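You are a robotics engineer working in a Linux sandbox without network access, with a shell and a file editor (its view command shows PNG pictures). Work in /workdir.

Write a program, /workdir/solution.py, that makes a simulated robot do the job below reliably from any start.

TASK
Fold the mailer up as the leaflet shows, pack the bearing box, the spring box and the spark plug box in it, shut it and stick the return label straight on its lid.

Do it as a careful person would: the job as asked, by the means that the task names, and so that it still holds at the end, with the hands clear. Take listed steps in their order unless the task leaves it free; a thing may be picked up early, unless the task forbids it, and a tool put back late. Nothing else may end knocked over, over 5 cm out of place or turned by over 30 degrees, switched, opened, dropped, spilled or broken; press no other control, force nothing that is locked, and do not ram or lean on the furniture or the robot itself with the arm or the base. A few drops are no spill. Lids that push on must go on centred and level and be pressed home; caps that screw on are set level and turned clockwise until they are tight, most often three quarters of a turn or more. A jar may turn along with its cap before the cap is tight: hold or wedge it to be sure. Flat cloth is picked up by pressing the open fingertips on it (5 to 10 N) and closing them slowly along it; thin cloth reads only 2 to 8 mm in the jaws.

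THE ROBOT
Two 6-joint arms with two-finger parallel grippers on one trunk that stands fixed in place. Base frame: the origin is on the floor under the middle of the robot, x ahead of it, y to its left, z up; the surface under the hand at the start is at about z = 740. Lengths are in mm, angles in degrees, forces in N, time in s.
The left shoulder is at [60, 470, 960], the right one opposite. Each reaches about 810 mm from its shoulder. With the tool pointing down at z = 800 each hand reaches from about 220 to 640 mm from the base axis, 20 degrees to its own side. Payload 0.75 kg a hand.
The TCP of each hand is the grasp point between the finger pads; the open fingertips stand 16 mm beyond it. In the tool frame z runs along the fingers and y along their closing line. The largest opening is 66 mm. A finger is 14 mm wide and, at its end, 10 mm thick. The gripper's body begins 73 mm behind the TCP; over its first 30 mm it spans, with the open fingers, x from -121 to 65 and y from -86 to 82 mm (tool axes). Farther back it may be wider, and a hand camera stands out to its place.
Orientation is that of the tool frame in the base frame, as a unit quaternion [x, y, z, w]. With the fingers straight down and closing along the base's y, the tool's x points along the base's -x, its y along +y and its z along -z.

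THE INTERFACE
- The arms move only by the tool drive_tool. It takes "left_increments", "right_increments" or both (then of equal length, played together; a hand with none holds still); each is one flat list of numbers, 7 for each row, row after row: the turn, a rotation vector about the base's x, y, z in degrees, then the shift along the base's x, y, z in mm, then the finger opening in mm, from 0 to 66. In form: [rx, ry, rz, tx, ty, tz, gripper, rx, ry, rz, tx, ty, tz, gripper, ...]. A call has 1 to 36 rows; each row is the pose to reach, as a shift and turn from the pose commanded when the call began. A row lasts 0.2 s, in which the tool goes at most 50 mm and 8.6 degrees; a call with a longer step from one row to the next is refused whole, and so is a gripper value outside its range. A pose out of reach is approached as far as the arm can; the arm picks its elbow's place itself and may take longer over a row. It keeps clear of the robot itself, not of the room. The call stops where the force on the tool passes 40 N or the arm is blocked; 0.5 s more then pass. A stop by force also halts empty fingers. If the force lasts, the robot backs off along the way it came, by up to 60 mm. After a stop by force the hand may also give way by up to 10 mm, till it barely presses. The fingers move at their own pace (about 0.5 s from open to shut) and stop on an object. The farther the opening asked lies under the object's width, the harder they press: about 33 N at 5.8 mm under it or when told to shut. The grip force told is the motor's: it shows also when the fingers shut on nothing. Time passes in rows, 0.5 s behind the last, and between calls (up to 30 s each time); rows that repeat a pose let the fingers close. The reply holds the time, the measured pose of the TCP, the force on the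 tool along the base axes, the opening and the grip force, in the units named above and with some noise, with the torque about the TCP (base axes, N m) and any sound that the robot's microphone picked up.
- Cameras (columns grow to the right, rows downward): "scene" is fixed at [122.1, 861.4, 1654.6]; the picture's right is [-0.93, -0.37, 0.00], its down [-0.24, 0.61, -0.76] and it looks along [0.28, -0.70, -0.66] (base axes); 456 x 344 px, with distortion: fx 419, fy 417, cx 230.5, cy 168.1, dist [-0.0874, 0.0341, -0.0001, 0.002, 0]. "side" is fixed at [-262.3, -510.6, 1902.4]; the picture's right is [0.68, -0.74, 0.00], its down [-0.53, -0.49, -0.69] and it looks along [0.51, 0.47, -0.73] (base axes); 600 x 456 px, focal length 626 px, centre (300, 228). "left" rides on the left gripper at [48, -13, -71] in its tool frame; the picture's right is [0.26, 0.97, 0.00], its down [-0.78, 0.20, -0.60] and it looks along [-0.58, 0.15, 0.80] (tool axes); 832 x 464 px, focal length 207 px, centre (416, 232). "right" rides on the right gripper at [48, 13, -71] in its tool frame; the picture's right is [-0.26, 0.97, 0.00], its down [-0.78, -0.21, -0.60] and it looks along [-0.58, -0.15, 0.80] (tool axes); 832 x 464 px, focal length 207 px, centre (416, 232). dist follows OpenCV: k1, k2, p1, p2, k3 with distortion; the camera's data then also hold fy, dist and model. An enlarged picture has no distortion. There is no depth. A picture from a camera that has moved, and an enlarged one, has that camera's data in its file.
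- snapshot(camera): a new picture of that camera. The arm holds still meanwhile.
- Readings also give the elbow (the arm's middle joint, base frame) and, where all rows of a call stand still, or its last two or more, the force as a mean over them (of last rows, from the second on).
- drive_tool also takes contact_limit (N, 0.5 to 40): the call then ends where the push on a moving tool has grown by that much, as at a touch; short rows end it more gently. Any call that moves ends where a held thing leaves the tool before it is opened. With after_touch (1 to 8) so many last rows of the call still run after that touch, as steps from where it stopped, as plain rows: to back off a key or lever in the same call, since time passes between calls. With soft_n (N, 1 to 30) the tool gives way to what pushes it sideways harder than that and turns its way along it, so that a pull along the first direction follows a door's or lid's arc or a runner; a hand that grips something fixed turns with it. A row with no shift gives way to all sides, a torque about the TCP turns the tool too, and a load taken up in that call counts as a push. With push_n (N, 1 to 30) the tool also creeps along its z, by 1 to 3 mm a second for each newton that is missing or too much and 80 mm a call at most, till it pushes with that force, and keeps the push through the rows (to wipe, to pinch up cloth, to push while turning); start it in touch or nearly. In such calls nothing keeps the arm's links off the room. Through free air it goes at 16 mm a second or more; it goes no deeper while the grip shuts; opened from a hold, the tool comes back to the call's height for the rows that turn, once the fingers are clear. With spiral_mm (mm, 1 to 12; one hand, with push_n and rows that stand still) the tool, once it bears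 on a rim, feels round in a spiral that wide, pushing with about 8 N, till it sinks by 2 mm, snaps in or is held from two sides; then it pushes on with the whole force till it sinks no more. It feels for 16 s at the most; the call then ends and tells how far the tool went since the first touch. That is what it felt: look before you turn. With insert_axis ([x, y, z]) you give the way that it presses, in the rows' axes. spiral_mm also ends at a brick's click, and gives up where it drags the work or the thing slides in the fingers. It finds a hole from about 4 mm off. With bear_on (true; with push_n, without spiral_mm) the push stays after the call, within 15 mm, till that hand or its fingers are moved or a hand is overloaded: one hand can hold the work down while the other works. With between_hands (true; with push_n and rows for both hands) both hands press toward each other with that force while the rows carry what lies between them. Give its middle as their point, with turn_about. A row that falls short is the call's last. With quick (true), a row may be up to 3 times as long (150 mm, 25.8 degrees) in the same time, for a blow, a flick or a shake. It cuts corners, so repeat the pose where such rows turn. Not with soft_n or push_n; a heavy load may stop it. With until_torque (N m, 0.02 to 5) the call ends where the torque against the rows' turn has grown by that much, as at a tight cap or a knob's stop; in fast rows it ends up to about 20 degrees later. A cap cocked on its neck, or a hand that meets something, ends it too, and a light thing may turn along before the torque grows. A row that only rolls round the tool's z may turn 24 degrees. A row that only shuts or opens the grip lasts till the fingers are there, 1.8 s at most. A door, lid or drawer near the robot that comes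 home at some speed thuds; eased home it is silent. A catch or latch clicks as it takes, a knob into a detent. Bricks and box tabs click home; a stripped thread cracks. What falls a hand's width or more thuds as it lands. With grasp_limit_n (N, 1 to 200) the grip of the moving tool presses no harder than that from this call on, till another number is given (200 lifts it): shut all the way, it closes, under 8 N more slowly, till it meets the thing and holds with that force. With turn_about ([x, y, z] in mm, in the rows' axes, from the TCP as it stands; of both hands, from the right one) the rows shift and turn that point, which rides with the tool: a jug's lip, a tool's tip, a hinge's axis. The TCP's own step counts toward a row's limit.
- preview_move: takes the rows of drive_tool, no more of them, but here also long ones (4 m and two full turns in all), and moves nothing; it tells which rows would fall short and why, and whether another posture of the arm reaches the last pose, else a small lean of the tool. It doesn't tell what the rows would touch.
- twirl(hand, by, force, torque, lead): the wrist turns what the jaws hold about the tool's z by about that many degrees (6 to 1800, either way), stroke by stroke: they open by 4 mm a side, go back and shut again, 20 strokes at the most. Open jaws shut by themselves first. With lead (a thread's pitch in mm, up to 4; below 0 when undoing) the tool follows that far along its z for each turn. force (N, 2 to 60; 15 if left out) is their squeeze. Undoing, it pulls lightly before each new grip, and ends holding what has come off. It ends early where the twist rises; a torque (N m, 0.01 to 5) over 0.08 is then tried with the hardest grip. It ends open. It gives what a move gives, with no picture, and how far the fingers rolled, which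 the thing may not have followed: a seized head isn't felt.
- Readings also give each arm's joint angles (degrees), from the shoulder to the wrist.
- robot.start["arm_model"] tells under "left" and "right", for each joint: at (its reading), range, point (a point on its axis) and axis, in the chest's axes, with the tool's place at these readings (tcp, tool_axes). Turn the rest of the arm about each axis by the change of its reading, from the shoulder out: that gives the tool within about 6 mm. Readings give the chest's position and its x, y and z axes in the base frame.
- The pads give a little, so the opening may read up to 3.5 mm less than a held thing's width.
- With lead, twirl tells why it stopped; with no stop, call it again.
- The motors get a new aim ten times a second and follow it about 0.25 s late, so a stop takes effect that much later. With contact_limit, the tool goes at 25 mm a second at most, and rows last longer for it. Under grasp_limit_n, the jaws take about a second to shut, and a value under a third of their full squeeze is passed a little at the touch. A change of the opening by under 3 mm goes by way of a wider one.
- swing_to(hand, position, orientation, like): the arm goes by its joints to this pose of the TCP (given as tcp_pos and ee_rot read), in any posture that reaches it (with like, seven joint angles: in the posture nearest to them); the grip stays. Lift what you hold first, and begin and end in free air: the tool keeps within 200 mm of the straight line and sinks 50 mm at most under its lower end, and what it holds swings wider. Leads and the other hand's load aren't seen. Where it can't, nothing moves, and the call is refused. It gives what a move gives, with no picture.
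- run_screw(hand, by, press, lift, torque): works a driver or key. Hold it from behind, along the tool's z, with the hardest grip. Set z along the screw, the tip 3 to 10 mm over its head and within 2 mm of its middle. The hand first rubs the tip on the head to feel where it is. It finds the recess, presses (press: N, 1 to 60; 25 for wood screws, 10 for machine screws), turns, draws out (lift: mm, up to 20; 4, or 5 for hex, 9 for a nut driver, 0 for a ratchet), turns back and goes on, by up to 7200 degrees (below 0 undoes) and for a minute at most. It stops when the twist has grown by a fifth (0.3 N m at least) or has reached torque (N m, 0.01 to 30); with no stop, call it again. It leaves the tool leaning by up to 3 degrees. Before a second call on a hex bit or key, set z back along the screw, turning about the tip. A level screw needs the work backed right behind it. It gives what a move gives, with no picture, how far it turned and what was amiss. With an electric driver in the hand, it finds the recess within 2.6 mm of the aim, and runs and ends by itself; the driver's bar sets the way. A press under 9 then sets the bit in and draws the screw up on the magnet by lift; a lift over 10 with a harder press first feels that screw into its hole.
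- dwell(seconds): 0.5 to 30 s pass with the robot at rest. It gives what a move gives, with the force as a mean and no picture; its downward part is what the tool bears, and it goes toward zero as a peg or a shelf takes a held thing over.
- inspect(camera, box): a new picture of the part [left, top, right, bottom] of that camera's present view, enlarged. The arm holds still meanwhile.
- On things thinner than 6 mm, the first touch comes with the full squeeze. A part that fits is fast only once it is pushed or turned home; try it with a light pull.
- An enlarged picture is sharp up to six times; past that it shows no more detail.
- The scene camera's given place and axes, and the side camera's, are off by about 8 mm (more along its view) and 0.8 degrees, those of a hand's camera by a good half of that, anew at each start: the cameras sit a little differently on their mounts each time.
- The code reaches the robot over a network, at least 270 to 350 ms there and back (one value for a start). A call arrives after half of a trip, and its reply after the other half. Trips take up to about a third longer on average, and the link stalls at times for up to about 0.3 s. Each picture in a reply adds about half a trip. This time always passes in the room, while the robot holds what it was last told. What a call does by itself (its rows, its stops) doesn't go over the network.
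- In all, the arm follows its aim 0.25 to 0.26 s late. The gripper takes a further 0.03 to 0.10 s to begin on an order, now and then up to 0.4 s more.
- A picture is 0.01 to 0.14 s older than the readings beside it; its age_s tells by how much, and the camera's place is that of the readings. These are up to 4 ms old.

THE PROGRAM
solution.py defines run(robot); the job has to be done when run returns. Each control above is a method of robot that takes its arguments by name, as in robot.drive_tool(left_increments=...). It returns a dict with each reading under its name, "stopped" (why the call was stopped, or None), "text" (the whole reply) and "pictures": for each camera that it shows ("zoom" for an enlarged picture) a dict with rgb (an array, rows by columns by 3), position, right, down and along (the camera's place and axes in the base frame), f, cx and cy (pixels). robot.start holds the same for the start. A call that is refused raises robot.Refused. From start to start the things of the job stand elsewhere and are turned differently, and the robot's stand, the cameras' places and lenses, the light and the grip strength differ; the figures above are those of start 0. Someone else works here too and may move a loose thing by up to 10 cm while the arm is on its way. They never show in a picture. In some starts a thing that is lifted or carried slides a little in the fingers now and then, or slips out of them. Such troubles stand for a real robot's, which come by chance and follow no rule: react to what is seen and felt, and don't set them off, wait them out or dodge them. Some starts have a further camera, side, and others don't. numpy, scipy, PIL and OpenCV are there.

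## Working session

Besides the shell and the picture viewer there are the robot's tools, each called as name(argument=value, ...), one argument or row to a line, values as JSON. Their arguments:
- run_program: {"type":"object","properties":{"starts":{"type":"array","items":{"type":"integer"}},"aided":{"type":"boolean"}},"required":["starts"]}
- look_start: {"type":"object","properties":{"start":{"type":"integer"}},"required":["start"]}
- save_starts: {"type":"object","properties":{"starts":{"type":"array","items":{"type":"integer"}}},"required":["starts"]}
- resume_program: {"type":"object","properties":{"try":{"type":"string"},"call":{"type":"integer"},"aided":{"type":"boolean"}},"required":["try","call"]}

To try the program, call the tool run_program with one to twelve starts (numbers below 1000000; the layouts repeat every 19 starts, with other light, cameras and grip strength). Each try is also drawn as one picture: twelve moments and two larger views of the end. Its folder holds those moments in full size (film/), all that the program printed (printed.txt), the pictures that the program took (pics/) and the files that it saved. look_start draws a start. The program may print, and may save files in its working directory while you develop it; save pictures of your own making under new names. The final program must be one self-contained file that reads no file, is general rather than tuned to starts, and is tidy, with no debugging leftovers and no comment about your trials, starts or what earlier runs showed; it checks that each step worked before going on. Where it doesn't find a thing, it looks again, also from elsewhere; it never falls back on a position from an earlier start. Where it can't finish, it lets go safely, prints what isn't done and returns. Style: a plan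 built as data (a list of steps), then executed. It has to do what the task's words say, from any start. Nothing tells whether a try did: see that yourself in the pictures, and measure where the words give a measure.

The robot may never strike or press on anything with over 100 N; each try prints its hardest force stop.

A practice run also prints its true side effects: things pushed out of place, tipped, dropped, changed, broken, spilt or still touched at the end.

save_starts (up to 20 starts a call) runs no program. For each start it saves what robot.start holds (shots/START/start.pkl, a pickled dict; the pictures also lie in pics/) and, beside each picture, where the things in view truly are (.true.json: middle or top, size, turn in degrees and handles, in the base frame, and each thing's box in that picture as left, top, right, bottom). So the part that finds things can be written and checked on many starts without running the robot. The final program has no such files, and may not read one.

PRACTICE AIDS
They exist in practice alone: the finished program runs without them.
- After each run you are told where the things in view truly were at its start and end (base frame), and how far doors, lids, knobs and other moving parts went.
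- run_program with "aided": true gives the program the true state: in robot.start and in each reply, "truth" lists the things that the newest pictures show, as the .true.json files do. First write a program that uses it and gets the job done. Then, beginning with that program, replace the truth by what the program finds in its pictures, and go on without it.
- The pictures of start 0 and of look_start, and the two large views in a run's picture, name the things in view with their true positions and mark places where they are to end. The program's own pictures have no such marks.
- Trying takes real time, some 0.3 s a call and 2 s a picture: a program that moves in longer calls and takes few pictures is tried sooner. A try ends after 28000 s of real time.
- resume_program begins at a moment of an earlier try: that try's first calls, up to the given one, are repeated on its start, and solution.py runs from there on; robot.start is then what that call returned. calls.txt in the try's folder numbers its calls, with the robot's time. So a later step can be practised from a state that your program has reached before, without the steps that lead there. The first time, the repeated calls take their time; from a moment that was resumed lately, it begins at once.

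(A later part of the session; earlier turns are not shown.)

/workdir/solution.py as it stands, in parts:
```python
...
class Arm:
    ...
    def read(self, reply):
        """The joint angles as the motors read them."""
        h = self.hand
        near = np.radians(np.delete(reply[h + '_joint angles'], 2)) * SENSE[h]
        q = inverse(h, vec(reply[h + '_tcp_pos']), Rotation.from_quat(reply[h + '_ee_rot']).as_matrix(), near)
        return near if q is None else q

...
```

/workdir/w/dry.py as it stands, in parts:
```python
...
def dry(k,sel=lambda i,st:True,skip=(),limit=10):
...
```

```bash
cd /workdir; cat s/[a-w]_*.py > solution.py; python3 -m py_compile solution.py && diff old/solution_087.py solution.py; cp solution.py old/solution_088.py; cp -r s old/s_088
cat > /tmp/t6.py <<'E'
exec(open('/workdir/w/dry.py').read())
dry(14,limit=2)
E
timeout 300 python3 /tmp/t6.py | tail
```

```text
1377a1378
>                 self.locked[f'{hand} inner'] = 90
1462c1463,1464
<         for _, way, far in sorted(options, key=lambda option: -option[0]):
---
>         options.sort(key=lambda option: -option[0])
>         for (margin, behind), (_, way, far) in itertools.product(((6, 5), (3, 5), (2, -3)), options):
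1464c1466
<                 p, R = start.origin + top - way * 5, aim(side * sind(tilt) + Z * cosd(tilt), side)
---
>                 p, R = start.origin + top - way * behind, aim(side * sind(tilt) + Z * cosd(tilt), side)
1466c1468
<                 if (min(self.room('left', mark, R, 0, others) for mark in marks) > 6
---
>                 if (min(self.room('left', mark, R, 0, others) for mark in marks) > margin
1808c1810
<     def __init__(self, what, action, *details, hold=None, bends=None, least=None, slack=0, locks=False, tries=4):
---
>     def __init__(self, what, action, *details, hold=None, bends=None, least=None, slack=0, locks=False, tries=5):
1905,1906c1907,1908
<     def attempt(self, step, after_trouble):
<         if after_trouble:
---
>     def attempt(self, step, afresh):
>         if afresh:
1909c1911
<             if after_trouble:
---
>             if afresh:
1920a1923
>         """After trouble, and before a fourth try, the hands let go and both cameras look afresh."""
1924c1927
<                 if self.attempt(step, bool(trouble)):
---
>                 if self.attempt(step, bool(trouble) or self.tries == 3):
14 28 pack the bearing box | l.fing/front=-5#141@0
14 30 pack the spark plug box | l.fing/bearing=-1#170@2 l.fing/spring=0#170@2
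14 31 fold the right wing in | l.fing/front=-5#173@50 r.fing/rwing=-0#176@52
14 32 fold the left wing in | r.fing/front=-5#182@54 l.fing/front=-5#180@0 l.fing/lwing=-0#185@32
14 33 crease the tuck | l.fing/tuck=-10#194@32 l.cube/tuck=-8#194@24 r.fing/front=-5#189@0 r.fing/rtop=-0#191@39 r.fing/router=-0#191@39
14 34 shut the lid | l.fing/lid=-5#200@0 l.fing/tuck=-5#199@0 r.fing/router=-0#200@8 r.fing/rtop=-0#200@8 r.fing/lid=2#200@10 r.fing/rwing=2#200@10
14 35 stick the label on | r.fing/label=-11#208@8 l.fing/lid=-2#214@6 r.fing/router=-0#204@0 r.fing/rtop=-0#204@0 r.fing/lid=1#215@0 r.fing/tuck=2#215@0
14 36 press the label down | l.fing/tuck=-2#220@168 l.fing/lid=-2#220@158
14 37 press the lid home | l.fing/lid=-2#223@30
14 time 1518 drags 1 staged 2 [[355, 50], [355, 50], [370, 20], [370, 20]]
```

run_program(
  starts=[168,169,170,171,172,173,174,182,183,184,185,223],
)

```text
start 168: the program ran to its end; ended at 1981 s after 624 calls; force stops 0; side effects: none; picture: runs/089_start168/film.png
truly, at the start (base frame, mm): mailer middle [350.0, -137.0, 741.0], turned -94.0 degrees; bearing box middle [463.0, 213.0, 749.0], turned 100.0 degrees; mailer inside top [354.0, -137.0, 743.0], turned -94.0 degrees; spring box middle [658.0, 266.0, 749.0], turned 122.0 degrees; spark plug box middle [309.0, 340.0, 751.0], turned -133.0 degrees; return label middle [480.0, -356.0, 815.0], turned -91.0 degrees; mailer back wall middle [438.0, -143.0, 741.0], turned to -0.0 degrees (shut 90.0, open 0.0); mailer right back ear middle [428.0, -267.0, 741.0], turned to 0.0 degrees (shut 90.0, open 0.0); mailer right outer wall middle [341.0, -272.0, 741.0], turned to -0.0 degrees (shut 90.0, open 0.0); mailer front wall middle [262.0, -131.0, 741.0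], turned to 0.0 degrees (shut 90.0, open 0.0); mailer lid middle [524.0, -148.0, 741.0], turned to -0.0 degrees (shut 90.0, open 0.0); mailer right wall top middle [339.0, -306.0, 741.0], turned to 0.0 degrees (shut 90.0, open 0.0); mailer left back ear middle [444.0, -18.0, 741.0], turned to 0.0 degrees (shut 90.0, open 0.0); mailer right front ear middle [255.0, -256.0, 741.0], turned to -0.0 degrees (shut 90.0, open 0.0); mailer left outer wall middle [358.0, -2.0, 741.0], turned to -0.0 degrees (shut 90.0, open 0.0); mailer right lid wing middle [517.0, -263.0, 741.0], turned to 0.0 degrees (shut 90.0, open 0.0)
truly, at the end (base frame, mm): mailer middle [378.0, 23.0, 741.0], turned -92.0 degrees; bearing box middle [386.0, 66.0, 752.0], turned 178.0 degrees; mailer inside top [382.0, 23.0, 743.0], turned -92.0 degrees; spring box middle [382.0, -24.0, 752.0], turned 178.0 degrees; spark plug box middle [382.0, 17.0, 754.0], turned -2.0 degrees; return label middle [376.0, 2.0, 804.0], turned -92.0 degrees; label feeder middle [523.0, -357.0, 777.0], turned -91.0 degrees; mailer left wall top middle [380.0, 123.0, 805.0], turned to 89.1 degrees (shut 90.0, open 0.0); mailer left back ear middle [411.0, 122.0, 771.0], turned to 89.5 degrees (shut 90.0, open 0.0); mailer left outer wall middle [381.0, 126.0, 773.0], turned to 89.6 degrees (shut 90.0, open 0.0); mailer left lid wing middle [381.0, 112.0, 779.0], turned to 95.6 degrees (shut 90.0, open 0.0); mailer left inner wall middle [380.0, 119.0, 774.0], turned to 90.3 degrees (shut 90.0, open 0.0); mailer right wall top middle [375.0, -77.0, 804.0], turned to 91.6 degrees (shut 90.0, open 0.0); mailer left front ear middle [349.0, 124.0, 772.0], turned to 89.5 degrees (shut 90.0, open 0.0); mailer right back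 ear middle [406.0, -78.0, 771.0], turned to 89.5 degrees (shut 90.0, open 0.0); mailer right outer wall middle [375.0, -81.0, 773.0], turned to 89.6 degrees (shut 90.0, open 0.0)
truly, parts that move: mailer back wall turns from 90 (shut) to 0 (open) degrees: -0 at the start, -0 to 150.6 on the way, 91.2 at the end; mailer right back ear turns from 90 (shut) to 0 (open) degrees: 0 at the start, -18.1 to 150.7 on the way, 89.5 at the end; mailer right outer wall turns from 90 (shut) to 0 (open) degrees: -0 at the start, -0 to 90.4 on the way, 89.6 at the end; mailer front wall turns from 90 (shut) to 0 (open) degrees: 0 at the start, 0 to 145.6 on the way, 89.1 at the end; mailer lid turns from 90 (shut) to 0 (open) degrees: -0 at the start, -3 to 91.3 on the way, 91.2 at the end; mailer right wall top turns from 90 (shut) to 0 (open) degrees: 0 at the start, -0.3 to 99.7 on the way, 91.6 at the end; mailer left back ear turns from 90 (shut) to 0 (open) degrees: 0 at the start, -38.1 to 161.1 on the way, 89.5 at the end; mailer right front ear turns from 90 (shut) to 0 (open) degrees: -0 at the start, -20.9 to 152.5 on the way, 89.5 at the end
502 s, fold the back wall up: it does not stay
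The mailer is folded, packed, shut and labelled.

start 169: the program ran to its end; ended at 1885 s after 625 calls; force stops 0; side effects: none; picture: runs/089_start169/film.png
truly, at the start (base frame, mm): mailer middle [353.0, 51.0, 741.0], turned -76.0 degrees; bearing box middle [294.0, 352.0, 749.0], turned 91.0 degrees; mailer inside top [356.0, 51.0, 743.0], turned -76.0 degrees; spring box middle [506.0, 366.0, 749.0], turned 135.0 degrees; spark plug box middle [387.0, 300.0, 751.0], turned -41.0 degrees; return label middle [576.0, -278.0, 815.0], turned -108.0 degrees; mailer front wall middle [267.0, 29.0, 741.0], turned to 0.0 degrees (shut 90.0, open 0.0); mailer left inner wall middle [303.0, 249.0, 741.0], turned to 0.0 degrees (shut 90.0, open 0.0); mailer right front ear middle [299.0, -92.0, 741.0], turned to -0.0 degrees (shut 90.0, open 0.0); mailer left back ear middle [406.0, 193.0, 741.0], turned to 0.0 degrees (shut 90.0, open 0.0); mailer left lid wing middle [494.0, 205.0, 741.0], turned to 0.0 degrees (shut 90.0, open 0.0); mailer left wall top middle [312.0, 215.0, 741.0], turned to 0.0 degrees (shut 90.0, open 0.0); mailer right outer wall middle [385.0, -81.0, 741.0], turned to -0.0 degrees (shut 90.0, open 0.0); mailer right wall top middle [393.0, -114.0, 741.0], turned to 0.0 degrees (shut 90.0, open 0.0); mailer left outer wall middle [320.0, 182.0, 741.0], turned to -0.0 degrees (shut 90.0, open 0.0); mailer left front ear middle [238.0, 151.0, 741.0], turned to -0.0 degrees (shut 90.0, open 0.0)
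truly, at the end (base frame, mm): mailer middle [353.0, 23.0, 741.0], turned -91.0 degrees; bearing box middle [358.0, 70.0, 752.0], turned -1.0 degrees; mailer inside top [357.0, 23.0, 743.0], turned -91.0 degrees; spring box middle [358.0, -22.0, 752.0], turned 180.0 degrees; spark plug box middle [358.0, 20.0, 754.0], turned 179.0 degrees; return label middle [350.0, 5.0, 804.0], turned -91.0 degrees; label feeder middle [617.0, -291.0, 777.0], turned -108.0 degrees; mailer left wall top middle [354.0, 123.0, 805.0], turned to 88.6 degrees (shut 90.0, open 0.0); mailer left back ear middle [385.0, 122.0, 771.0], turned to 89.5 degrees (shut 90.0, open 0.0); mailer left outer wall middle [354.0, 126.0, 773.0], turned to 89.6 degrees (shut 90.0, open 0.0); mailer left lid wing middle [355.0, 114.0, 779.0], turned to 90.6 degrees (shut 90.0, open 0.0); mailer left inner wall middle [354.0, 119.0, 774.0], turned to 90.7 degrees (shut 90.0, open 0.0); mailer right wall top middle [352.0, -78.0, 804.0], turned to 90.7 degrees (shut 90.0, open 0.0); mailer left front ear middle [322.0, 123.0, 772.0], turned to 89.5 degrees (shut 90.0, open 0.0); mailer right back ear middle [383.0, -78.0, 771.0], turned to 89.5 degrees (shut 90.0, open 0.0); mailer right outer wall middle [352.0, -81.0, 773.0], turned to 89.6 degrees (shut 90.0, open 0.0)
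truly, parts that move: mailer front wall turns from 90 (shut) to 0 (open) degrees: 0 at the start, 0 to 147.7 on the way, 89.1 at the end; mailer left inner wall turns from 90 (shut) to 0 (open) degrees: 0 at the start, 0 to 99.8 on the way, 90.7 at the end; mailer right front ear turns from 90 (shut) to 0 (open) degrees: -0 at the start, -27 to 152.6 on the way, 89.5 at the end; mailer left back ear turns from 90 (shut) to 0 (open) degrees: 0 at the start, -30 to 148.9 on the way, 89.5 at the end; mailer left lid wing turns from 90 (shut) to 0 (open) degrees: 0 at the start, 0 to 151.9 on the way, 90.6 at the end; mailer left wall top turns from 90 (shut) to 0 (open) degrees: 0 at the start, -0.1 to 100 on the way, 88.6 at the end; mailer right outer wall turns from 90 (shut) to 0 (open) degrees: -0 at the start, -0 to 90.4 on the way, 89.6 at the end; mailer right wall top turns from 90 (shut) to 0 (open) degrees: 0 at the start, -0.2 to 100 on the way, 90.7 at the end
The mailer is folded, packed, shut and labelled.

start 170: the program ran to its end; ended at 2054 s after 654 calls; force stops 2, the hardest at 40 N; side effects: none; picture: runs/089_start170/film.png
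truly, at the start (base frame, mm): mailer middle [283.0, -32.0, 741.0], turned -73.0 degrees; bearing box middle [305.0, 370.0, 749.0], turned -114.0 degrees; mailer inside top [287.0, -31.0, 743.0], turned -73.0 degrees; spring box middle [391.0, 259.0, 749.0], turned -121.0 degrees; spark plug box middle [497.0, 241.0, 751.0], turned 178.0 degrees; return label middle [314.0, -453.0, 815.0], turned -83.0 degrees; mailer front wall middle [200.0, -58.0, 741.0], turned to 0.0 degrees (shut 90.0, open 0.0); mailer back wall middle [368.0, -6.0, 741.0], turned to -0.0 degrees (shut 90.0, open 0.0); mailer right outer wall middle [323.0, -161.0, 741.0], turned to -0.0 degrees (shut 90.0, open 0.0); mailer right front ear middle [237.0, -177.0, 741.0], turned to -0.0 degrees (shut 90.0, open 0.0); mailer right back ear middle [403.0, -126.0, 741.0], turned to 0.0 degrees (shut 90.0, open 0.0); mailer right wall top middle [333.0, -194.0, 741.0], turned to 0.0 degrees (shut 90.0, open 0.0); mailer left outer wall middle [244.0, 97.0, 741.0], turned to -0.0 degrees (shut 90.0, open 0.0); mailer left front ear middle [164.0, 62.0, 741.0], turned to -0.0 degrees (shut 90.0, open 0.0); mailer right inner wall middle [343.0, -227.0, 741.0], turned to 0.0 degrees (shut 90.0, open 0.0); mailer left back ear middle [330.0, 113.0, 741.0], turned to 0.0 degrees (shut 90.0, open 0.0)
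truly, at the end (base frame, mm): mailer middle [353.0, 21.0, 741.0], turned -91.0 degrees; bearing box middle [360.0, 66.0, 752.0], turned -3.0 degrees; mailer inside top [357.0, 21.0, 743.0], turned -91.0 degrees; spring box middle [359.0, -25.0, 752.0], turned -1.0 degrees; spark plug box middle [358.0, 15.0, 754.0], turned -1.0 degrees; return label middle [352.0, 1.0, 804.0], turned -91.0 degrees; label feeder middle [357.0, -448.0, 777.0], turned -83.0 degrees; mailer left wall top middle [354.0, 121.0, 804.0], turned to 90.6 degrees (shut 90.0, open 0.0); mailer left back ear middle [384.0, 121.0, 771.0], turned to 89.5 degrees (shut 90.0, open 0.0); mailer left outer wall middle [354.0, 124.0, 773.0], turned to 89.6 degrees (shut 90.0, open 0.0); mailer left lid wing middle [354.0, 111.0, 779.0], turned to 94.3 degrees (shut 90.0, open 0.0); mailer right wall top middle [352.0, -79.0, 804.0], turned to 90.9 degrees (shut 90.0, open 0.0); mailer left inner wall middle [354.0, 117.0, 773.0], turned to 88.7 degrees (shut 90.0, open 0.0); mailer left front ear middle [322.0, 121.0, 772.0], turned to 89.5 degrees (shut 90.0, open 0.0); mailer right back ear middle [383.0, -80.0, 771.0], turned to 89.5 degrees (shut 90.0, open 0.0); mailer right outer wall middle [352.0, -83.0, 773.0], turned to 89.6 degrees (shut 90.0, open 0.0)
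truly, parts that move: mailer front wall turns from 90 (shut) to 0 (open) degrees: 0 at the start, 0 to 148.4 on the way, 89.1 at the end; mailer back wall turns from 90 (shut) to 0 (open) degrees: -0 at the start, -0 to 148 on the way, 91.2 at the end; mailer right outer wall turns from 90 (shut) to 0 (open) degrees: -0 at the start, -0 to 90.5 on the way, 89.6 at the end; mailer right front ear turns from 90 (shut) to 0 (open) degrees: -0 at the start, -27.8 to 152.5 on the way, 89.6 at the end; mailer right back ear turns from 90 (shut) to 0 (open) degrees: 0 at the start, -27.8 to 152.8 on the way, 89.5 at the end; mailer right wall top turns from 90 (shut) to 0 (open) degrees: 0 at the start, -0.3 to 98 on the way, 90.9 at the end; mailer left outer wall turns from 90 (shut) to 0 (open) degrees: -0 at the start, -0 to 90.5 on the way, 89.6 at the end; mailer left front ear turns from 90 (shut) to 0 (open) degrees: -0 at the start, -27.8 to 152.4 on the way, 89.5 at the end
227 s, lay the blank square: stopped in row 12 (right hand): the force on the tool passed its limit at 40 N (the readings are from after the stop); the commanded pose is now the measured one
253 s, lay the blank square: stopped in row 12 (right hand): the force on the tool passed its limit at 40 N (the readings are from after the stop); the commanded pose is now the measured one
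The mailer is folded, packed, shut and labelled.

start 171: the program ran to its end; ended at 1906 s after 620 calls; force stops 0; side effects: none; picture: runs/089_start171/film.png
truly, at the start (base frame, mm): mailer middle [374.0, -22.0, 741.0], turned -84.0 degrees; bearing box middle [595.0, 393.0, 749.0], turned -48.0 degrees; mailer inside top [378.0, -21.0, 743.0], turned -84.0 degrees; spring box middle [423.0, 280.0, 749.0], turned 48.0 degrees; spark plug box middle [605.0, 232.0, 751.0], turned 101.0 degrees; return label middle [554.0, -312.0, 815.0], turned -120.0 degrees; mailer left inner wall middle [354.0, 182.0, 741.0], turned to 0.0 degrees (shut 90.0, open 0.0); mailer left wall top middle [357.0, 147.0, 741.0], turned to 0.0 degrees (shut 90.0, open 0.0); mailer left back ear middle [448.0, 111.0, 741.0], turned to 0.0 degrees (shut 90.0, open 0.0); mailer left outer wall middle [361.0, 113.0, 741.0], turned to -0.0 degrees (shut 90.0, open 0.0); mailer front wall middle [287.0, -30.0, 741.0], turned to 0.0 degrees (shut 90.0, open 0.0); mailer right front ear middle [300.0, -155.0, 741.0], turned to -0.0 degrees (shut 90.0, open 0.0); mailer left lid wing middle [537.0, 110.0, 741.0], turned to 0.0 degrees (shut 90.0, open 0.0); mailer right outer wall middle [388.0, -156.0, 741.0], turned to -0.0 degrees (shut 90.0, open 0.0); mailer right wall top middle [391.0, -191.0, 741.0], turned to 0.0 degrees (shut 90.0, open 0.0); mailer left front ear middle [276.0, 94.0, 741.0], turned to -0.0 degrees (shut 90.0, open 0.0)
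truly, at the end (base frame, mm): mailer middle [366.0, 20.0, 741.0], turned -91.0 degrees; bearing box middle [375.0, 65.0, 752.0], turned -2.0 degrees; mailer inside top [370.0, 20.0, 743.0], turned -91.0 degrees; spring box middle [369.0, -27.0, 752.0], turned 178.0 degrees; spark plug box middle [373.0, 16.0, 754.0], turned -2.0 degrees; return label middle [365.0, -2.0, 804.0], turned -92.0 degrees; label feeder middle [591.0, -333.0, 777.0], turned -120.0 degrees; mailer left wall top middle [368.0, 120.0, 804.0], turned to 90.7 degrees (shut 90.0, open 0.0); mailer left back ear middle [399.0, 119.0, 771.0], turned to 89.5 degrees (shut 90.0, open 0.0); mailer left outer wall middle [368.0, 123.0, 773.0], turned to 89.6 degrees (shut 90.0, open 0.0); mailer left lid wing middle [369.0, 111.0, 779.0], turned to 93.3 degrees (shut 90.0, open 0.0); mailer left inner wall middle [368.0, 116.0, 773.0], turned to 88.7 degrees (shut 90.0, open 0.0); mailer right wall top middle [364.0, -80.0, 805.0], turned to 90.3 degrees (shut 90.0, open 0.0); mailer left front ear middle [336.0, 121.0, 772.0], turned to 89.5 degrees (shut 90.0, open 0.0); mailer right back ear middle [395.0, -81.0, 771.0], turned to 89.5 degrees (shut 90.0, open 0.0); mailer right outer wall middle [364.0, -84.0, 773.0], turned to 89.6 degrees (shut 90.0, open 0.0)
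truly, parts that move: mailer left inner wall turns from 90 (shut) to 0 (open) degrees: 0 at the start, 0 to 100.3 on the way, 88.7 at the end; mailer left wall top turns from 90 (shut) to 0 (open) degrees: 0 at the start, -0.1 to 99.5 on the way, 90.7 at the end; mailer left back ear turns from 90 (shut) to 0 (open) degrees: 0 at the start, -31.6 to 154.9 on the way, 89.5 at the end; mailer left outer wall turns from 90 (shut) to 0 (open) degrees: -0 at the start, -0 to 90.5 on the way, 89.6 at the end; mailer front wall turns from 90 (shut) to 0 (open) degrees: 0 at the start, 0 to 147.5 on the way, 90.1 at the end; mailer right front ear turns from 90 (shut) to 0 (open) degrees: -0 at the start, -26.3 to 152.3 on the way, 89.5 at the end; mailer left lid wing turns from 90 (shut) to 0 (open) degrees: 0 at the start, 0 to 156.2 on the way, 93.3 at the end; mailer right outer wall turns from 90 (shut) to 0 (open) degrees: -0 at the start, -0 to 90.5 on the way, 89.6 at the end
The mailer is folded, packed, shut and labelled.

start 172: the program ran to its end; ended at 1855 s after 601 calls; force stops 0; side effects: none; picture: runs/089_start172/film.png
truly, at the start (base frame, mm): mailer middle [310.0, 23.0, 741.0], turned -80.0 degrees; bearing box middle [428.0, 274.0, 749.0], turned -46.0 degrees; mailer inside top [314.0, 24.0, 743.0], turned -80.0 degrees; spring box middle [553.0, 358.0, 749.0], turned 2.0 degrees; spark plug box middle [565.0, 244.0, 751.0], turned 173.0 degrees; return label middle [598.0, -316.0, 815.0], turned -78.0 degrees; mailer right outer wall middle [332.0, -110.0, 741.0], turned to -0.0 degrees (shut 90.0, open 0.0); mailer right wall top middle [338.0, -145.0, 741.0], turned to 0.0 degrees (shut 90.0, open 0.0);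 mailer right back ear middle [416.0, -86.0, 741.0], turned to 0.0 degrees (shut 90.0, open 0.0); mailer right inner wall middle [344.0, -178.0, 741.0], turned to 0.0 degrees (shut 90.0, open 0.0); mailer right front ear middle [245.0, -115.0, 741.0], turned to -0.0 degrees (shut 90.0, open 0.0); mailer back wall middle [397.0, 37.0, 741.0], turned to -0.0 degrees (shut 90.0, open 0.0); mailer front wall middle [223.0, 8.0, 741.0], turned to 0.0 degrees (shut 90.0, open 0.0); mailer right lid wing middle [502.0, -62.0, 741.0], turned to 0.0 degrees (shut 90.0, open 0.0); mailer lid middle [482.0, 52.0, 741.0], turned to -0.0 degrees (shut 90.0, open 0.0); mailer left outer wall middle [288.0, 156.0, 741.0], turned to -0.0 degrees (shut 90.0, open 0.0)
truly, at the end (base frame, mm): mailer middle [356.0, 23.0, 741.0], turned -91.0 degrees; bearing box middle [363.0, 71.0, 752.0], turned -3.0 degrees; mailer inside top [360.0, 23.0, 743.0], turned -91.0 degrees; spring box middle [361.0, -22.0, 752.0], turned -1.0 degrees; spark plug box middle [363.0, 19.0, 754.0], turned -1.0 degrees; return label middle [354.0, 5.0, 804.0], turned -92.0 degrees; mailer left wall top middle [357.0, 123.0, 805.0], turned to 89.7 degrees (shut 90.0, open 0.0); label feeder middle [640.0, -307.0, 777.0], turned -78.0 degrees; mailer left back ear middle [388.0, 122.0, 771.0], turned to 89.5 degrees (shut 90.0, open 0.0); mailer left outer wall middle [357.0, 126.0, 773.0], turned to 89.6 degrees (shut 90.0, open 0.0); mailer left lid wing middle [358.0, 114.0, 779.0], turned to 92.6 degrees (shut 90.0, open 0.0); mailer left inner wall middle [357.0, 119.0, 774.0], turned to 89.6 degrees (shut 90.0, open 0.0); mailer right wall top middle [354.0, -77.0, 804.0], turned to 90.8 degrees (shut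 90.0, open 0.0); mailer left front ear middle [326.0, 123.0, 772.0], turned to 89.5 degrees (shut 90.0, open 0.0); mailer right back ear middle [384.0, -78.0, 771.0], turned to 89.5 degrees (shut 90.0, open 0.0); mailer right outer wall middle [354.0, -81.0, 773.0], turned to 89.6 degrees (shut 90.0, open 0.0)
truly, parts that move: mailer right outer wall turns from 90 (shut) to 0 (open) degrees: -0 at the start, -0 to 90.5 on the way, 89.6 at the end; mailer right wall top turns from 90 (shut) to 0 (open) degrees: 0 at the start, -0.3 to 97.6 on the way, 90.8 at the end; mailer right back ear turns from 90 (shut) to 0 (open) degrees: 0 at the start, -17 to 150.8 on the way, 89.5 at the end; mailer right inner wall turns from 90 (shut) to 0 (open) degrees: 0 at the start, 0 to 100.2 on the way, 88.6 at the end; mailer right front ear turns from 90 (shut) to 0 (open) degrees: -0 at the start, -24.1 to 152.6 on the way, 89.5 at the end; mailer back wall turns from 90 (shut) to 0 (open) degrees: -0 at the start, -0 to 143.8 on the way, 91.2 at the end; mailer front wall turns from 90 (shut) to 0 (open) degrees: 0 at the start, 0 to 146.7 on the way, 89.2 at the end; mailer right lid wing turns from 90 (shut) to 0 (open) degrees: 0 at the start, 0 to 163.5 on the way, 97.7 at the end
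The mailer is folded, packed, shut and labelled.

start 173: the program ran to its end; ended at 1954 s after 638 calls; force stops 0; side effects: none; picture: runs/089_start173/film.png
truly, at the start (base frame, mm): mailer middle [342.0, -66.0, 741.0], turned -107.0 degrees; bearing box middle [541.0, 364.0, 749.0], turned -149.0 degrees; mailer inside top [346.0, -67.0, 743.0], turned -107.0 degrees; spring box middle [575.0, 188.0, 749.0], turned -44.0 degrees; spark plug box middle [460.0, 235.0, 751.0], turned 104.0 degrees; return label middle [635.0, -400.0, 815.0], turned -129.0 degrees; mailer back wall middle [426.0, -91.0, 741.0], turned to -0.0 degrees (shut 90.0, open 0.0); mailer front wall middle [258.0, -41.0, 741.0], turned to 0.0 degrees (shut 90.0, open 0.0); mailer right outer wall middle [303.0, -195.0, 741.0], turned to -0.0 degrees (shut 90.0, open 0.0); mailer right back ear middle [389.0, -210.0, 741.0], turned to 0.0 degrees (shut 90.0, open 0.0); mailer right front ear middle [223.0, -161.0, 741.0], turned to -0.0 degrees (shut 90.0, open 0.0); mailer right wall top middle [293.0, -229.0, 741.0], turned to 0.0 degrees (shut 90.0, open 0.0); mailer left outer wall middle [380.0, 64.0, 741.0], turned to -0.0 degrees (shut 90.0, open 0.0); mailer left back ear middle [460.0, 29.0, 741.0], turned to 0.0 degrees (shut 90.0, open 0.0); mailer lid middle [509.0, -116.0, 741.0], turned to -0.0 degrees (shut 90.0, open 0.0); mailer left front ear middle [294.0, 79.0, 741.0], turned to -0.0 degrees (shut 90.0, open 0.0)
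truly, at the end (base frame, mm): mailer middle [359.0, 20.0, 741.0], turned -90.0 degrees; bearing box middle [361.0, 65.0, 752.0], turned -91.0 degrees; mailer inside top [363.0, 20.0, 743.0], turned -90.0 degrees; spring box middle [363.0, -26.0, 752.0], turned 179.0 degrees; spark plug box middle [363.0, 15.0, 754.0], turned 0.0 degrees; return label middle [355.0, -2.0, 804.0], turned -92.0 degrees; mailer left wall top middle [359.0, 120.0, 805.0], turned to 89.8 degrees (shut 90.0, open 0.0); mailer left back ear middle [391.0, 120.0, 772.0], turned to 89.5 degrees (shut 90.0, open 0.0); mailer left outer wall middle [359.0, 124.0, 773.0], turned to 89.6 degrees (shut 90.0, open 0.0); mailer right wall top middle [359.0, -80.0, 805.0], turned to 88.1 degrees (shut 90.0, open 0.0); mailer left lid wing middle [362.0, 111.0, 779.0], turned to 94.1 degrees (shut 90.0, open 0.0); mailer left inner wall middle [359.0, 117.0, 774.0], turned to 89.5 degrees (shut 90.0, open 0.0); mailer left front ear middle [328.0, 120.0, 771.0], turned to 89.5 degrees (shut 90.0, open 0.0); label feeder middle [669.0, -427.0, 777.0], turned -129.0 degrees; mailer right back ear middle [391.0, -80.0, 772.0], turned to 89.5 degrees (shut 90.0, open 0.0); mailer right outer wall middle [359.0, -83.0, 773.0], turned to 89.6 degrees (shut 90.0, open 0.0)
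truly, parts that move: mailer back wall turns from 90 (shut) to 0 (open) degrees: -0 at the start, -0 to 149.7 on the way, 90 at the end; mailer front wall turns from 90 (shut) to 0 (open) degrees: 0 at the start, 0 to 146.8 on the way, 90.5 at the end; mailer right outer wall turns from 90 (shut) to 0 (open) degrees: -0 at the start, -0 to 90.4 on the way, 89.6 at the end; mailer right back ear turns from 90 (shut) to 0 (open) degrees: 0 at the start, -34.7 to 151.7 on the way, 89.5 at the end; mailer right front ear turns from 90 (shut) to 0 (open) degrees: -0 at the start, -24.3 to 152.8 on the way, 89.5 at the end; mailer right wall top turns from 90 (shut) to 0 (open) degrees: 0 at the start, -0.2 to 99.8 on the way, 88.1 at the end; mailer left outer wall turns from 90 (shut) to 0 (open) degrees: -0 at the start, -0 to 90.5 on the way, 89.6 at the end; mailer left back ear turns from 90 (shut) to 0 (open) degrees: 0 at the start, -34.7 to 156.9 on the way, 89.5 at the end
1305 s, pack the spring box: stopped in row 14 (left hand): the held thing left the tool; the commanded pose is now the measured one
The mailer is folded, packed, shut and labelled.

start 174: the program ran to its end; ended at 1906 s after 619 calls; force stops 0; side effects: none; picture: runs/089_start174/film.png
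truly, at the start (base frame, mm): mailer middle [281.0, 66.0, 741.0], turned -81.0 degrees; bearing box middle [438.0, 456.0, 749.0], turned -156.0 degrees; mailer inside top [285.0, 66.0, 743.0], turned -81.0 degrees; spring box middle [596.0, 275.0, 749.0], turned 117.0 degrees; spark plug box middle [418.0, 329.0, 751.0], turned -141.0 degrees; return label middle [402.0, -305.0, 815.0], turned -61.0 degrees; mailer right outer wall middle [302.0, -68.0, 741.0], turned to -0.0 degrees (shut 90.0, open 0.0); mailer right wall top middle [307.0, -102.0, 741.0], turned to 0.0 degrees (shut 90.0, open 0.0); mailer right front ear middle [214.0, -71.0, 741.0], turned to -0.0 degrees (shut 90.0, open 0.0); mailer left back ear middle [347.0, 203.0, 741.0], turned to 0.0 degrees (shut 90.0, open 0.0); mailer right back ear middle [386.0, -44.0, 741.0], turned to 0.0 degrees (shut 90.0, open 0.0); mailer left inner wall middle [250.0, 268.0, 741.0], turned to 0.0 degrees (shut 90.0, open 0.0); mailer front wall middle [194.0, 52.0, 741.0], turned to -0.0 degrees (shut 90.0, open 0.0); mailer left lid wing middle [436.0, 206.0, 741.0], turned to 0.0 degrees (shut 90.0, open 0.0); mailer back wall middle [368.0, 79.0, 741.0], turned to -0.0 degrees (shut 90.0, open 0.0); mailer left wall top middle [255.0, 234.0, 741.0], turned to 0.0 degrees (shut 90.0, open 0.0)
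truly, at the end (base frame, mm): mailer middle [360.0, 60.0, 741.0], turned -89.0 degrees; bearing box middle [364.0, 104.0, 752.0], turned -179.0 degrees; mailer inside top [364.0, 60.0, 743.0], turned -89.0 degrees; spring box middle [361.0, 15.0, 752.0], turned -180.0 degrees; spark plug box middle [364.0, 53.0, 754.0], turned -178.0 degrees; return label middle [361.0, 36.0, 804.0], turned -87.0 degrees; label feeder middle [440.0, -285.0, 777.0], turned -61.0 degrees; mailer left wall top middle [358.0, 160.0, 804.0], turned to 91.5 degrees (shut 90.0, open 0.0); mailer left back ear middle [389.0, 161.0, 771.0], turned to 89.5 degrees (shut 90.0, open 0.0); mailer left outer wall middle [358.0, 164.0, 773.0], turned to 89.6 degrees (shut 90.0, open 0.0); mailer left lid wing middle [359.0, 151.0, 779.0], turned to 93.9 degrees (shut 90.0, open 0.0); mailer left inner wall middle [358.0, 157.0, 773.0], turned to 87.8 degrees (shut 90.0, open 0.0); mailer lid middle [360.0, 60.0, 802.0], turned to 91.2 degrees (shut 90.0, open 0.0); mailer back wall middle [416.0, 61.0, 773.0], turned to 91.2 degrees (shut 90.0, open 0.0); mailer right wall top middle [362.0, -40.0, 804.0], turned to 90.7 degrees (shut 90.0, open 0.0); mailer right back ear middle [393.0, -39.0, 771.0], turned to 89.5 degrees (shut 90.0, open 0.0)
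truly, parts that move: mailer right outer wall turns from 90 (shut) to 0 (open) degrees: -0 at the start, -0 to 90.4 on the way, 89.6 at the end; mailer right wall top turns from 90 (shut) to 0 (open) degrees: 0 at the start, -0.2 to 99.6 on the way, 90.7 at the end; mailer right front ear turns from 90 (shut) to 0 (open) degrees: -0 at the start, -26.5 to 151.8 on the way, 89.5 at the end; mailer left back ear turns from 90 (shut) to 0 (open) degrees: 0 at the start, -27.8 to 155.6 on the way, 89.5 at the end; mailer right back ear turns from 90 (shut) to 0 (open) degrees: 0 at the start, -27.8 to 149 on the way, 89.5 at the end; mailer left inner wall turns from 90 (shut) to 0 (open) degrees: 0 at the start, 0 to 98.7 on the way, 87.8 at the end; mailer front wall turns from 90 (shut) to 0 (open) degrees: -0 at the start, -0 to 147.5 on the way, 89.1 at the end; mailer left lid wing turns from 90 (shut) to 0 (open) degrees: 0 at the start, 0 to 157.3 on the way, 93.9 at the end
The mailer is folded, packed, shut and labelled.

start 182: the program ran to its end; ended at 1964 s after 652 calls; force stops 0; side effects: none; picture: runs/089_start182/film.png
truly, at the start (base frame, mm): mailer middle [246.0, -76.0, 741.0], turned -119.0 degrees; bearing box middle [331.0, 279.0, 749.0], turned 108.0 degrees; mailer inside top [249.0, -78.0, 743.0], turned -119.0 degrees; spring box middle [352.0, 372.0, 749.0], turned -70.0 degrees; spark plug box middle [444.0, 228.0, 751.0], turned 161.0 degrees; return label middle [454.0, -435.0, 815.0], turned -50.0 degrees; mailer back wall middle [323.0, -119.0, 741.0], turned to -0.0 degrees (shut 90.0, open 0.0); mailer lid middle [398.0, -161.0, 741.0], turned to -0.0 degrees (shut 90.0, open 0.0); mailer left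 back ear middle [383.0, -9.0, 741.0], turned to 0.0 degrees (shut 90.0, open 0.0); mailer left lid wing middle [455.0, -61.0, 741.0], turned to 0.0 degrees (shut 90.0, open 0.0); mailer right back ear middle [260.0, -227.0, 741.0], turned to 0.0 degrees (shut 90.0, open 0.0); mailer right lid wing middle [342.0, -262.0, 741.0], turned to 0.0 degrees (shut 90.0, open 0.0); mailer left outer wall middle [312.0, 42.0, 741.0], turned to -0.0 degrees (shut 90.0, open 0.0); mailer tuck flap middle [470.0, -201.0, 741.0], turned to -0.0 degrees (shut 90.0, open 0.0); mailer right outer wall middle [180.0, -193.0, 741.0], turned to -0.0 degrees (shut 90.0, open 0.0); mailer left wall top middle [329.0, 73.0, 741.0], turned to 0.0 degrees (shut 90.0, open 0.0)
truly, at the end (base frame, mm): mailer middle [367.0, 21.0, 741.0], turned -90.0 degrees; mailer inside top [371.0, 21.0, 743.0], turned -90.0 degrees; spring box middle [372.0, -26.0, 752.0], turned -180.0 degrees; spark plug box middle [373.0, 16.0, 754.0], turned -179.0 degrees; return label middle [366.0, 0.0, 804.0], turned -90.0 degrees; label feeder middle [487.0, -407.0, 777.0], turned -50.0 degrees; mailer left wall top middle [367.0, 122.0, 804.0], turned to 91.2 degrees (shut 90.0, open 0.0); mailer left back ear middle [398.0, 122.0, 771.0], turned to 89.5 degrees (shut 90.0, open 0.0); mailer left outer wall middle [367.0, 125.0, 773.0], turned to 89.6 degrees (shut 90.0, open 0.0); mailer right wall top middle [368.0, -79.0, 804.0], turned to 91.5 degrees (shut 90.0, open 0.0); mailer left lid wing middle [368.0, 112.0, 779.0], turned to 92.6 degrees (shut 90.0, open 0.0); mailer left inner wall middle [367.0, 118.0, 773.0], turned to 88.1 degrees (shut 90.0, open 0.0); mailer left front ear middle [335.0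, 121.0, 772.0], turned to 89.5 degrees (shut 90.0, open 0.0); mailer right back ear middle [399.0, -79.0, 771.0], turned to 89.5 degrees (shut 90.0, open 0.0); mailer right outer wall middle [368.0, -82.0, 773.0], turned to 89.6 degrees (shut 90.0, open 0.0); mailer right lid wing middle [369.0, -69.0, 779.0], turned to 93.9 degrees (shut 90.0, open 0.0)
truly, parts that move: mailer back wall turns from 90 (shut) to 0 (open) degrees: -0 at the start, -0 to 148.8 on the way, 91.2 at the end; mailer lid turns from 90 (shut) to 0 (open) degrees: -0 at the start, -3.2 to 91.2 on the way, 91.2 at the end; mailer left back ear turns from 90 (shut) to 0 (open) degrees: 0 at the start, -30.6 to 155.9 on the way, 89.5 at the end; mailer left lid wing turns from 90 (shut) to 0 (open) degrees: 0 at the start, 0 to 155 on the way, 92.6 at the end; mailer right back ear turns from 90 (shut) to 0 (open) degrees: 0 at the start, -30.6 to 153.8 on the way, 89.5 at the end; mailer right lid wing turns from 90 (shut) to 0 (open) degrees: 0 at the start, 0 to 161.6 on the way, 93.9 at the end; mailer left outer wall turns from 90 (shut) to 0 (open) degrees: -0 at the start, -0 to 90.5 on the way, 89.6 at the end; mailer tuck flap turns from 90 (shut) to 0 (open) degrees: -0 at the start, -0 to 126.8 on the way, 88.4 at the end
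The mailer is folded, packed, shut and labelled.

start 183: the program ran to its end; ended at 1925 s after 638 calls; force stops 0; side effects: none; picture: runs/089_start183/film.png
truly, at the start (base frame, mm): mailer middle [317.0, 3.0, 741.0], turned -93.0 degrees; bearing box middle [303.0, 391.0, 749.0], turned -157.0 degrees; mailer inside top [321.0, 3.0, 743.0], turned -93.0 degrees; spring box middle [586.0, 172.0, 749.0], turned 45.0 degrees; spark plug box middle [491.0, 305.0, 751.0], turned 15.0 degrees; return label middle [517.0, -401.0, 815.0], turned -120.0 degrees; mailer right outer wall middle [312.0, -132.0, 741.0], turned to -0.0 degrees (shut 90.0, open 0.0); mailer right back ear middle [399.0, -126.0, 741.0], turned to 0.0 degrees (shut 90.0, open 0.0); mailer right wall top middle [310.0, -167.0, 741.0], turned to 0.0 degrees (shut 90.0, open 0.0); mailer back wall middle [406.0, -1.0, 741.0], turned to -0.0 degrees (shut 90.0, open 0.0); mailer left inner wall middle [327.0, 207.0, 741.0], turned to 0.0 degrees (shut 90.0, open 0.0); mailer right front ear middle [225.0, -118.0, 741.0], turned to -0.0 degrees (shut 90.0, open 0.0); mailer right inner wall middle [308.0, -201.0, 741.0], turned to 0.0 degrees (shut 90.0, open 0.0); mailer front wall middle [230.0, 7.0, 741.0], turned to -0.0 degrees (shut 90.0, open 0.0); mailer left wall top middle [325.0, 172.0, 741.0], turned to 0.0 degrees (shut 90.0, open 0.0); mailer right lid wing middle [487.0, -120.0, 741.0], turned to 0.0 degrees (shut 90.0, open 0.0)
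truly, at the end (base frame, mm): mailer middle [360.0, 10.0, 741.0], turned -86.0 degrees; bearing box middle [361.0, 55.0, 752.0], turned 3.0 degrees; mailer inside top [364.0, 11.0, 743.0], turned -86.0 degrees; spring box middle [371.0, -35.0, 752.0], turned 3.0 degrees; spark plug box middle [364.0, 5.0, 754.0], turned -176.0 degrees; return label middle [361.0, -10.0, 804.0], turned -87.0 degrees; label feeder middle [554.0, -422.0, 777.0], turned -120.0 degrees; mailer left wall top middle [354.0, 110.0, 804.0], turned to 90.4 degrees (shut 90.0, open 0.0); mailer right wall top middle [366.0, -90.0, 804.0], turned to 91.9 degrees (shut 90.0, open 0.0); mailer left back ear middle [385.0, 112.0, 771.0], turned to 89.5 degrees (shut 90.0, open 0.0); mailer left outer wall middle [354.0, 114.0, 773.0], turned to 89.6 degrees (shut 90.0, open 0.0); mailer left lid wing middle [356.0, 101.0, 779.0], turned to 93.4 degrees (shut 90.0, open 0.0); mailer left inner wall middle [354.0, 107.0, 773.0], turned to 88.9 degrees (shut 90.0, open 0.0); mailer left front ear middle [322.0, 108.0, 772.0], turned to 89.5 degrees (shut 90.0, open 0.0); mailer right outer wall middle [367.0, -93.0, 773.0], turned to 89.6 degrees (shut 90.0, open 0.0); mailer right back ear middle [397.0, -88.0, 771.0], turned to 89.5 degrees (shut 90.0, open 0.0)
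truly, parts that move: mailer right outer wall turns from 90 (shut) to 0 (open) degrees: -0 at the start, -0 to 90.4 on the way, 89.6 at the end; mailer right back ear turns from 90 (shut) to 0 (open) degrees: 0 at the start, -33.9 to 153.4 on the way, 89.5 at the end; mailer right wall top turns from 90 (shut) to 0 (open) degrees: 0 at the start, -0.2 to 99.6 on the way, 91.9 at the end; mailer back wall turns from 90 (shut) to 0 (open) degrees: -0 at the start, -0 to 149.5 on the way, 91.2 at the end; mailer left inner wall turns from 90 (shut) to 0 (open) degrees: 0 at the start, 0 to 100.5 on the way, 88.9 at the end; mailer right front ear turns from 90 (shut) to 0 (open) degrees: -0 at the start, -18 to 151.9 on the way, 89.5 at the end; mailer right inner wall turns from 90 (shut) to 0 (open) degrees: 0 at the start, 0 to 100.5 on the way, 87.5 at the end; mailer front wall turns from 90 (shut) to 0 (open) degrees: -0 at the start, -0 to 144.5 on the way, 89.1 at the end
The mailer is folded, packed, shut and labelled.

start 184: the program ran to its end; ended at 1925 s after 637 calls; force stops 0; side effects: none; picture: runs/089_start184/film.png
truly, at the start (base frame, mm): mailer middle [329.0, 16.0, 741.0], turned -89.0 degrees; bearing box middle [503.0, 439.0, 749.0], turned 165.0 degrees; mailer inside top [333.0, 16.0, 743.0], turned -89.0 degrees; spring box middle [468.0, 249.0, 749.0], turned -161.0 degrees; spark plug box middle [594.0, 366.0, 751.0], turned -113.0 degrees; return label middle [452.0, -254.0, 815.0], turned -103.0 degrees; mailer back wall middle [417.0, 18.0, 741.0], turned to -0.0 degrees (shut 90.0, open 0.0); mailer right outer wall middle [332.0, -119.0, 741.0], turned to -0.0 degrees (shut 90.0, open 0.0);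 mailer right back ear middle [418.0, -107.0, 741.0], turned to 0.0 degrees (shut 90.0, open 0.0); mailer right wall top middle [333.0, -154.0, 741.0], turned to 0.0 degrees (shut 90.0, open 0.0); mailer front wall middle [241.0, 14.0, 741.0], turned to 0.0 degrees (shut 90.0, open 0.0); mailer right front ear middle [245.0, -111.0, 741.0], turned to -0.0 degrees (shut 90.0, open 0.0); mailer left inner wall middle [323.0, 220.0, 741.0], turned to 0.0 degrees (shut 90.0, open 0.0); mailer right inner wall middle [334.0, -188.0, 741.0], turned to 0.0 degrees (shut 90.0, open 0.0); mailer lid middle [503.0, 20.0, 741.0], turned to -0.0 degrees (shut 90.0, open 0.0); mailer right lid wing middle [506.0, -95.0, 741.0], turned to 0.0 degrees (shut 90.0, open 0.0)
truly, at the end (base frame, mm): mailer middle [359.0, 73.0, 741.0], turned -88.0 degrees; bearing box middle [362.0, 117.0, 752.0], turned 91.0 degrees; mailer inside top [363.0, 73.0, 743.0], turned -88.0 degrees; spring box middle [365.0, 27.0, 752.0], turned 1.0 degrees; spark plug box middle [364.0, 69.0, 754.0], turned -178.0 degrees; return label middle [358.0, 52.0, 804.0], turned -89.0 degrees; label feeder middle [494.0, -264.0, 777.0], turned -103.0 degrees; mailer left wall top middle [356.0, 173.0, 805.0], turned to 89.8 degrees (shut 90.0, open 0.0); mailer left back ear middle [387.0, 174.0, 772.0], turned to 89.5 degrees (shut 90.0, open 0.0); mailer left lid wing middle [358.0, 164.0, 779.0], turned to 91.8 degrees (shut 90.0, open 0.0); mailer left outer wall middle [356.0, 176.0, 773.0], turned to 89.6 degrees (shut 90.0, open 0.0); mailer left inner wall middle [356.0, 169.0, 774.0], turned to 89.5 degrees (shut 90.0, open 0.0); mailer left front ear middle [324.0, 172.0, 772.0], turned to 89.5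 degrees (shut 90.0, open 0.0); mailer lid middle [360.0, 73.0, 802.0], turned to 92.3 degrees (shut 90.0, open 0.0); mailer back wall middle [415.0, 75.0, 773.0], turned to 90.1 degrees (shut 90.0, open 0.0); mailer right wall top middle [362.0, -27.0, 804.0], turned to 91.7 degrees (shut 90.0, open 0.0)
truly, parts that move: mailer back wall turns from 90 (shut) to 0 (open) degrees: -0 at the start, -0 to 145.1 on the way, 90.1 at the end; mailer right outer wall turns from 90 (shut) to 0 (open) degrees: -0 at the start, -0 to 90.6 on the way, 89.6 at the end; mailer right back ear turns from 90 (shut) to 0 (open) degrees: 0 at the start, -20.6 to 157.4 on the way, 89.5 at the end; mailer right wall top turns from 90 (shut) to 0 (open) degrees: 0 at the start, -0.2 to 97.7 on the way, 91.7 at the end; mailer front wall turns from 90 (shut) to 0 (open) degrees: 0 at the start, 0 to 148.3 on the way, 90.3 at the end; mailer right front ear turns from 90 (shut) to 0 (open) degrees: -0 at the start, -27.8 to 152.6 on the way, 89.5 at the end; mailer left inner wall turns from 90 (shut) to 0 (open) degrees: 0 at the start, 0 to 99.1 on the way, 89.5 at the end; mailer right inner wall turns from 90 (shut) to 0 (open) degrees: 0 at the start, 0 to 99.3 on the way, 87.6 at the end
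1284 s, pack the spring box: stopped in row 12 (left hand): the held thing left the tool; the commanded pose is now the measured one
The mailer is folded, packed, shut and labelled.

start 185: the program ran to its end; ended at 2030 s after 649 calls; force stops 0; side effects: none; picture: runs/089_start185/film.png
truly, at the start (base frame, mm): mailer middle [368.0, 41.0, 741.0], turned -100.0 degrees; bearing box middle [742.0, 273.0, 749.0], turned -8.0 degrees; mailer inside top [372.0, 40.0, 743.0], turned -100.0 degrees; spring box middle [505.0, 355.0, 749.0], turned -138.0 degrees; spark plug box middle [387.0, 374.0, 751.0], turned 79.0 degrees; return label middle [590.0, -357.0, 815.0], turned -81.0 degrees; mailer right outer wall middle [344.0, -92.0, 741.0], turned to -0.0 degrees (shut 90.0, open 0.0); mailer right wall top middle [338.0, -126.0, 741.0], turned to 0.0 degrees (shut 90.0, open 0.0); mailer right inner wall middle [332.0, -160.0, 741.0], turned to 0.0 degrees (shut 90.0, open 0.0); mailer right front ear middle [261.0, -66.0, 741.0], turned to -0.0 degrees (shut 90.0, open 0.0); mailer right back ear middle [431.0, -97.0, 741.0], turned to 0.0 degrees (shut 90.0, open 0.0); mailer front wall middle [282.0, 57.0, 741.0], turned to -0.0 degrees (shut 90.0, open 0.0); mailer back wall middle [455.0, 25.0, 741.0], turned to -0.0 degrees (shut 90.0, open 0.0); mailer left inner wall middle [405.0, 242.0, 741.0], turned to 0.0 degrees (shut 90.0, open 0.0); mailer left wall top middle [399.0, 208.0, 741.0], turned to 0.0 degrees (shut 90.0, open 0.0); mailer right lid wing middle [520.0, -104.0, 741.0], turned to 0.0 degrees (shut 90.0, open 0.0)
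truly, at the end (base frame, mm): mailer middle [351.0, 25.0, 741.0], turned -90.0 degrees; bearing box middle [357.0, 69.0, 752.0], turned -91.0 degrees; mailer inside top [355.0, 25.0, 743.0], turned -90.0 degrees; spring box middle [359.0, -21.0, 752.0], turned 0.0 degrees; spark plug box middle [356.0, 23.0, 754.0], turned 1.0 degrees; return label middle [348.0, 6.0, 804.0], turned -89.0 degrees; mailer left wall top middle [350.0, 125.0, 804.0], turned to 91.9 degrees (shut 90.0, open 0.0); label feeder middle [632.0, -350.0, 777.0], turned -82.0 degrees; mailer left back ear middle [381.0, 126.0, 771.0], turned to 89.5 degrees (shut 90.0, open 0.0); mailer left outer wall middle [350.0, 129.0, 773.0], turned to 89.6 degrees (shut 90.0, open 0.0); mailer left lid wing middle [352.0, 116.0, 779.0], turned to 93.4 degrees (shut 90.0, open 0.0); mailer right wall top middle [352.0, -75.0, 804.0], turned to 90.9 degrees (shut 90.0, open 0.0); mailer left inner wall middle [350.0, 122.0, 773.0], turned to 87.5 degrees (shut 90.0, open 0.0); mailer left front ear middle [319.0, 125.0, 772.0], turned to 89.5 degrees (shut 90.0, open 0.0); mailer right back ear middle [383.0, -75.0, 771.0], turned to 89.5 degrees (shut 90.0, open 0.0); mailer right outer wall middle [352.0, -78.0, 773.0], turned to 89.6 degrees (shut 90.0, open 0.0)
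truly, parts that move: mailer right outer wall turns from 90 (shut) to 0 (open) degrees: -0 at the start, -0 to 90.5 on the way, 89.6 at the end; mailer right wall top turns from 90 (shut) to 0 (open) degrees: 0 at the start, -0.3 to 99.5 on the way, 90.9 at the end; mailer right inner wall turns from 90 (shut) to 0 (open) degrees: 0 at the start, 0 to 99.9 on the way, 88.5 at the end; mailer right front ear turns from 90 (shut) to 0 (open) degrees: -0 at the start, -27 to 152.4 on the way, 89.5 at the end; mailer right back ear turns from 90 (shut) to 0 (open) degrees: 0 at the start, -15.2 to 152.6 on the way, 89.5 at the end; mailer front wall turns from 90 (shut) to 0 (open) degrees: -0 at the start, -0 to 147.7 on the way, 90 at the end; mailer back wall turns from 90 (shut) to 0 (open) degrees: -0 at the start, -0 to 149 on the way, 90.4 at the end; mailer left inner wall turns from 90 (shut) to 0 (open) degrees: 0 at the start, 0 to 100.2 on the way, 87.5 at the end
558 s, fold the back wall up: it does not stay
The mailer is folded, packed, shut and labelled.

start 223: the program ran to its end; ended at 2047 s after 652 calls; force stops 0; side effects: none; picture: runs/089_start223/film.png
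truly, at the start (base frame, mm): mailer middle [368.0, 41.0, 741.0], turned -100.0 degrees; bearing box middle [742.0, 273.0, 749.0], turned -8.0 degrees; mailer inside top [372.0, 40.0, 743.0], turned -100.0 degrees; spring box middle [505.0, 355.0, 749.0], turned -138.0 degrees; spark plug box middle [387.0, 374.0, 751.0], turned 79.0 degrees; return label middle [590.0, -357.0, 815.0], turned -81.0 degrees; mailer right front ear middle [261.0, -66.0, 741.0], turned to -0.0 degrees (shut 90.0, open 0.0); mailer right outer wall middle [344.0, -92.0, 741.0], turned to -0.0 degrees (shut 90.0, open 0.0); mailer right wall top middle [338.0, -126.0, 741.0], turned to 0.0 degrees (shut 90.0, open 0.0); mailer left inner wall middle [405.0, 242.0, 741.0], turned to 0.0 degrees (shut 90.0, open 0.0); mailer left wall top middle [399.0, 208.0, 741.0], turned to 0.0 degrees (shut 90.0, open 0.0); mailer right inner wall middle [332.0, -160.0, 741.0], turned to 0.0 degrees (shut 90.0, open 0.0); mailer front wall middle [282.0, 57.0, 741.0], turned to -0.0 degrees (shut 90.0, open 0.0); mailer left front ear middle [306.0, 180.0, 741.0], turned to -0.0 degrees (shut 90.0, open 0.0); mailer left outer wall middle [393.0, 174.0, 741.0], turned to -0.0 degrees (shut 90.0, open 0.0); mailer right back ear middle [431.0, -97.0, 741.0], turned to 0.0 degrees (shut 90.0, open 0.0)
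truly, at the end (base frame, mm): mailer middle [347.0, 22.0, 741.0], turned -91.0 degrees; bearing box middle [351.0, 66.0, 752.0], turned -91.0 degrees; mailer inside top [351.0, 22.0, 743.0], turned -91.0 degrees; spring box middle [352.0, -24.0, 752.0], turned -2.0 degrees; spark plug box middle [352.0, 18.0, 754.0], turned -1.0 degrees; return label middle [342.0, 0.0, 804.0], turned -89.0 degrees; mailer left wall top middle [349.0, 122.0, 805.0], turned to 87.9 degrees (shut 90.0, open 0.0); label feeder middle [632.0, -351.0, 777.0], turned -81.0 degrees; mailer left back ear middle [380.0, 121.0, 772.0], turned to 89.5 degrees (shut 90.0, open 0.0); mailer left outer wall middle [349.0, 125.0, 773.0], turned to 89.6 degrees (shut 90.0, open 0.0); mailer right wall top middle [345.0, -79.0, 805.0], turned to 89.4 degrees (shut 90.0, open 0.0); mailer left lid wing middle [350.0, 112.0, 779.0], turned to 92.8 degrees (shut 90.0, open 0.0); mailer left inner wall middle [349.0, 118.0, 774.0], turned to 91.5 degrees (shut 90.0, open 0.0); mailer left front ear middle [317.0, 122.0, 772.0], turned to 89.5 degrees (shut 90.0, open 0.0); mailer right back ear middle [376.0, -79.0, 772.0], turned to 89.5 degrees (shut 90.0, open 0.0); mailer right outer wall middle [345.0, -82.0, 773.0], turned to 89.6 degrees (shut 90.0, open 0.0)
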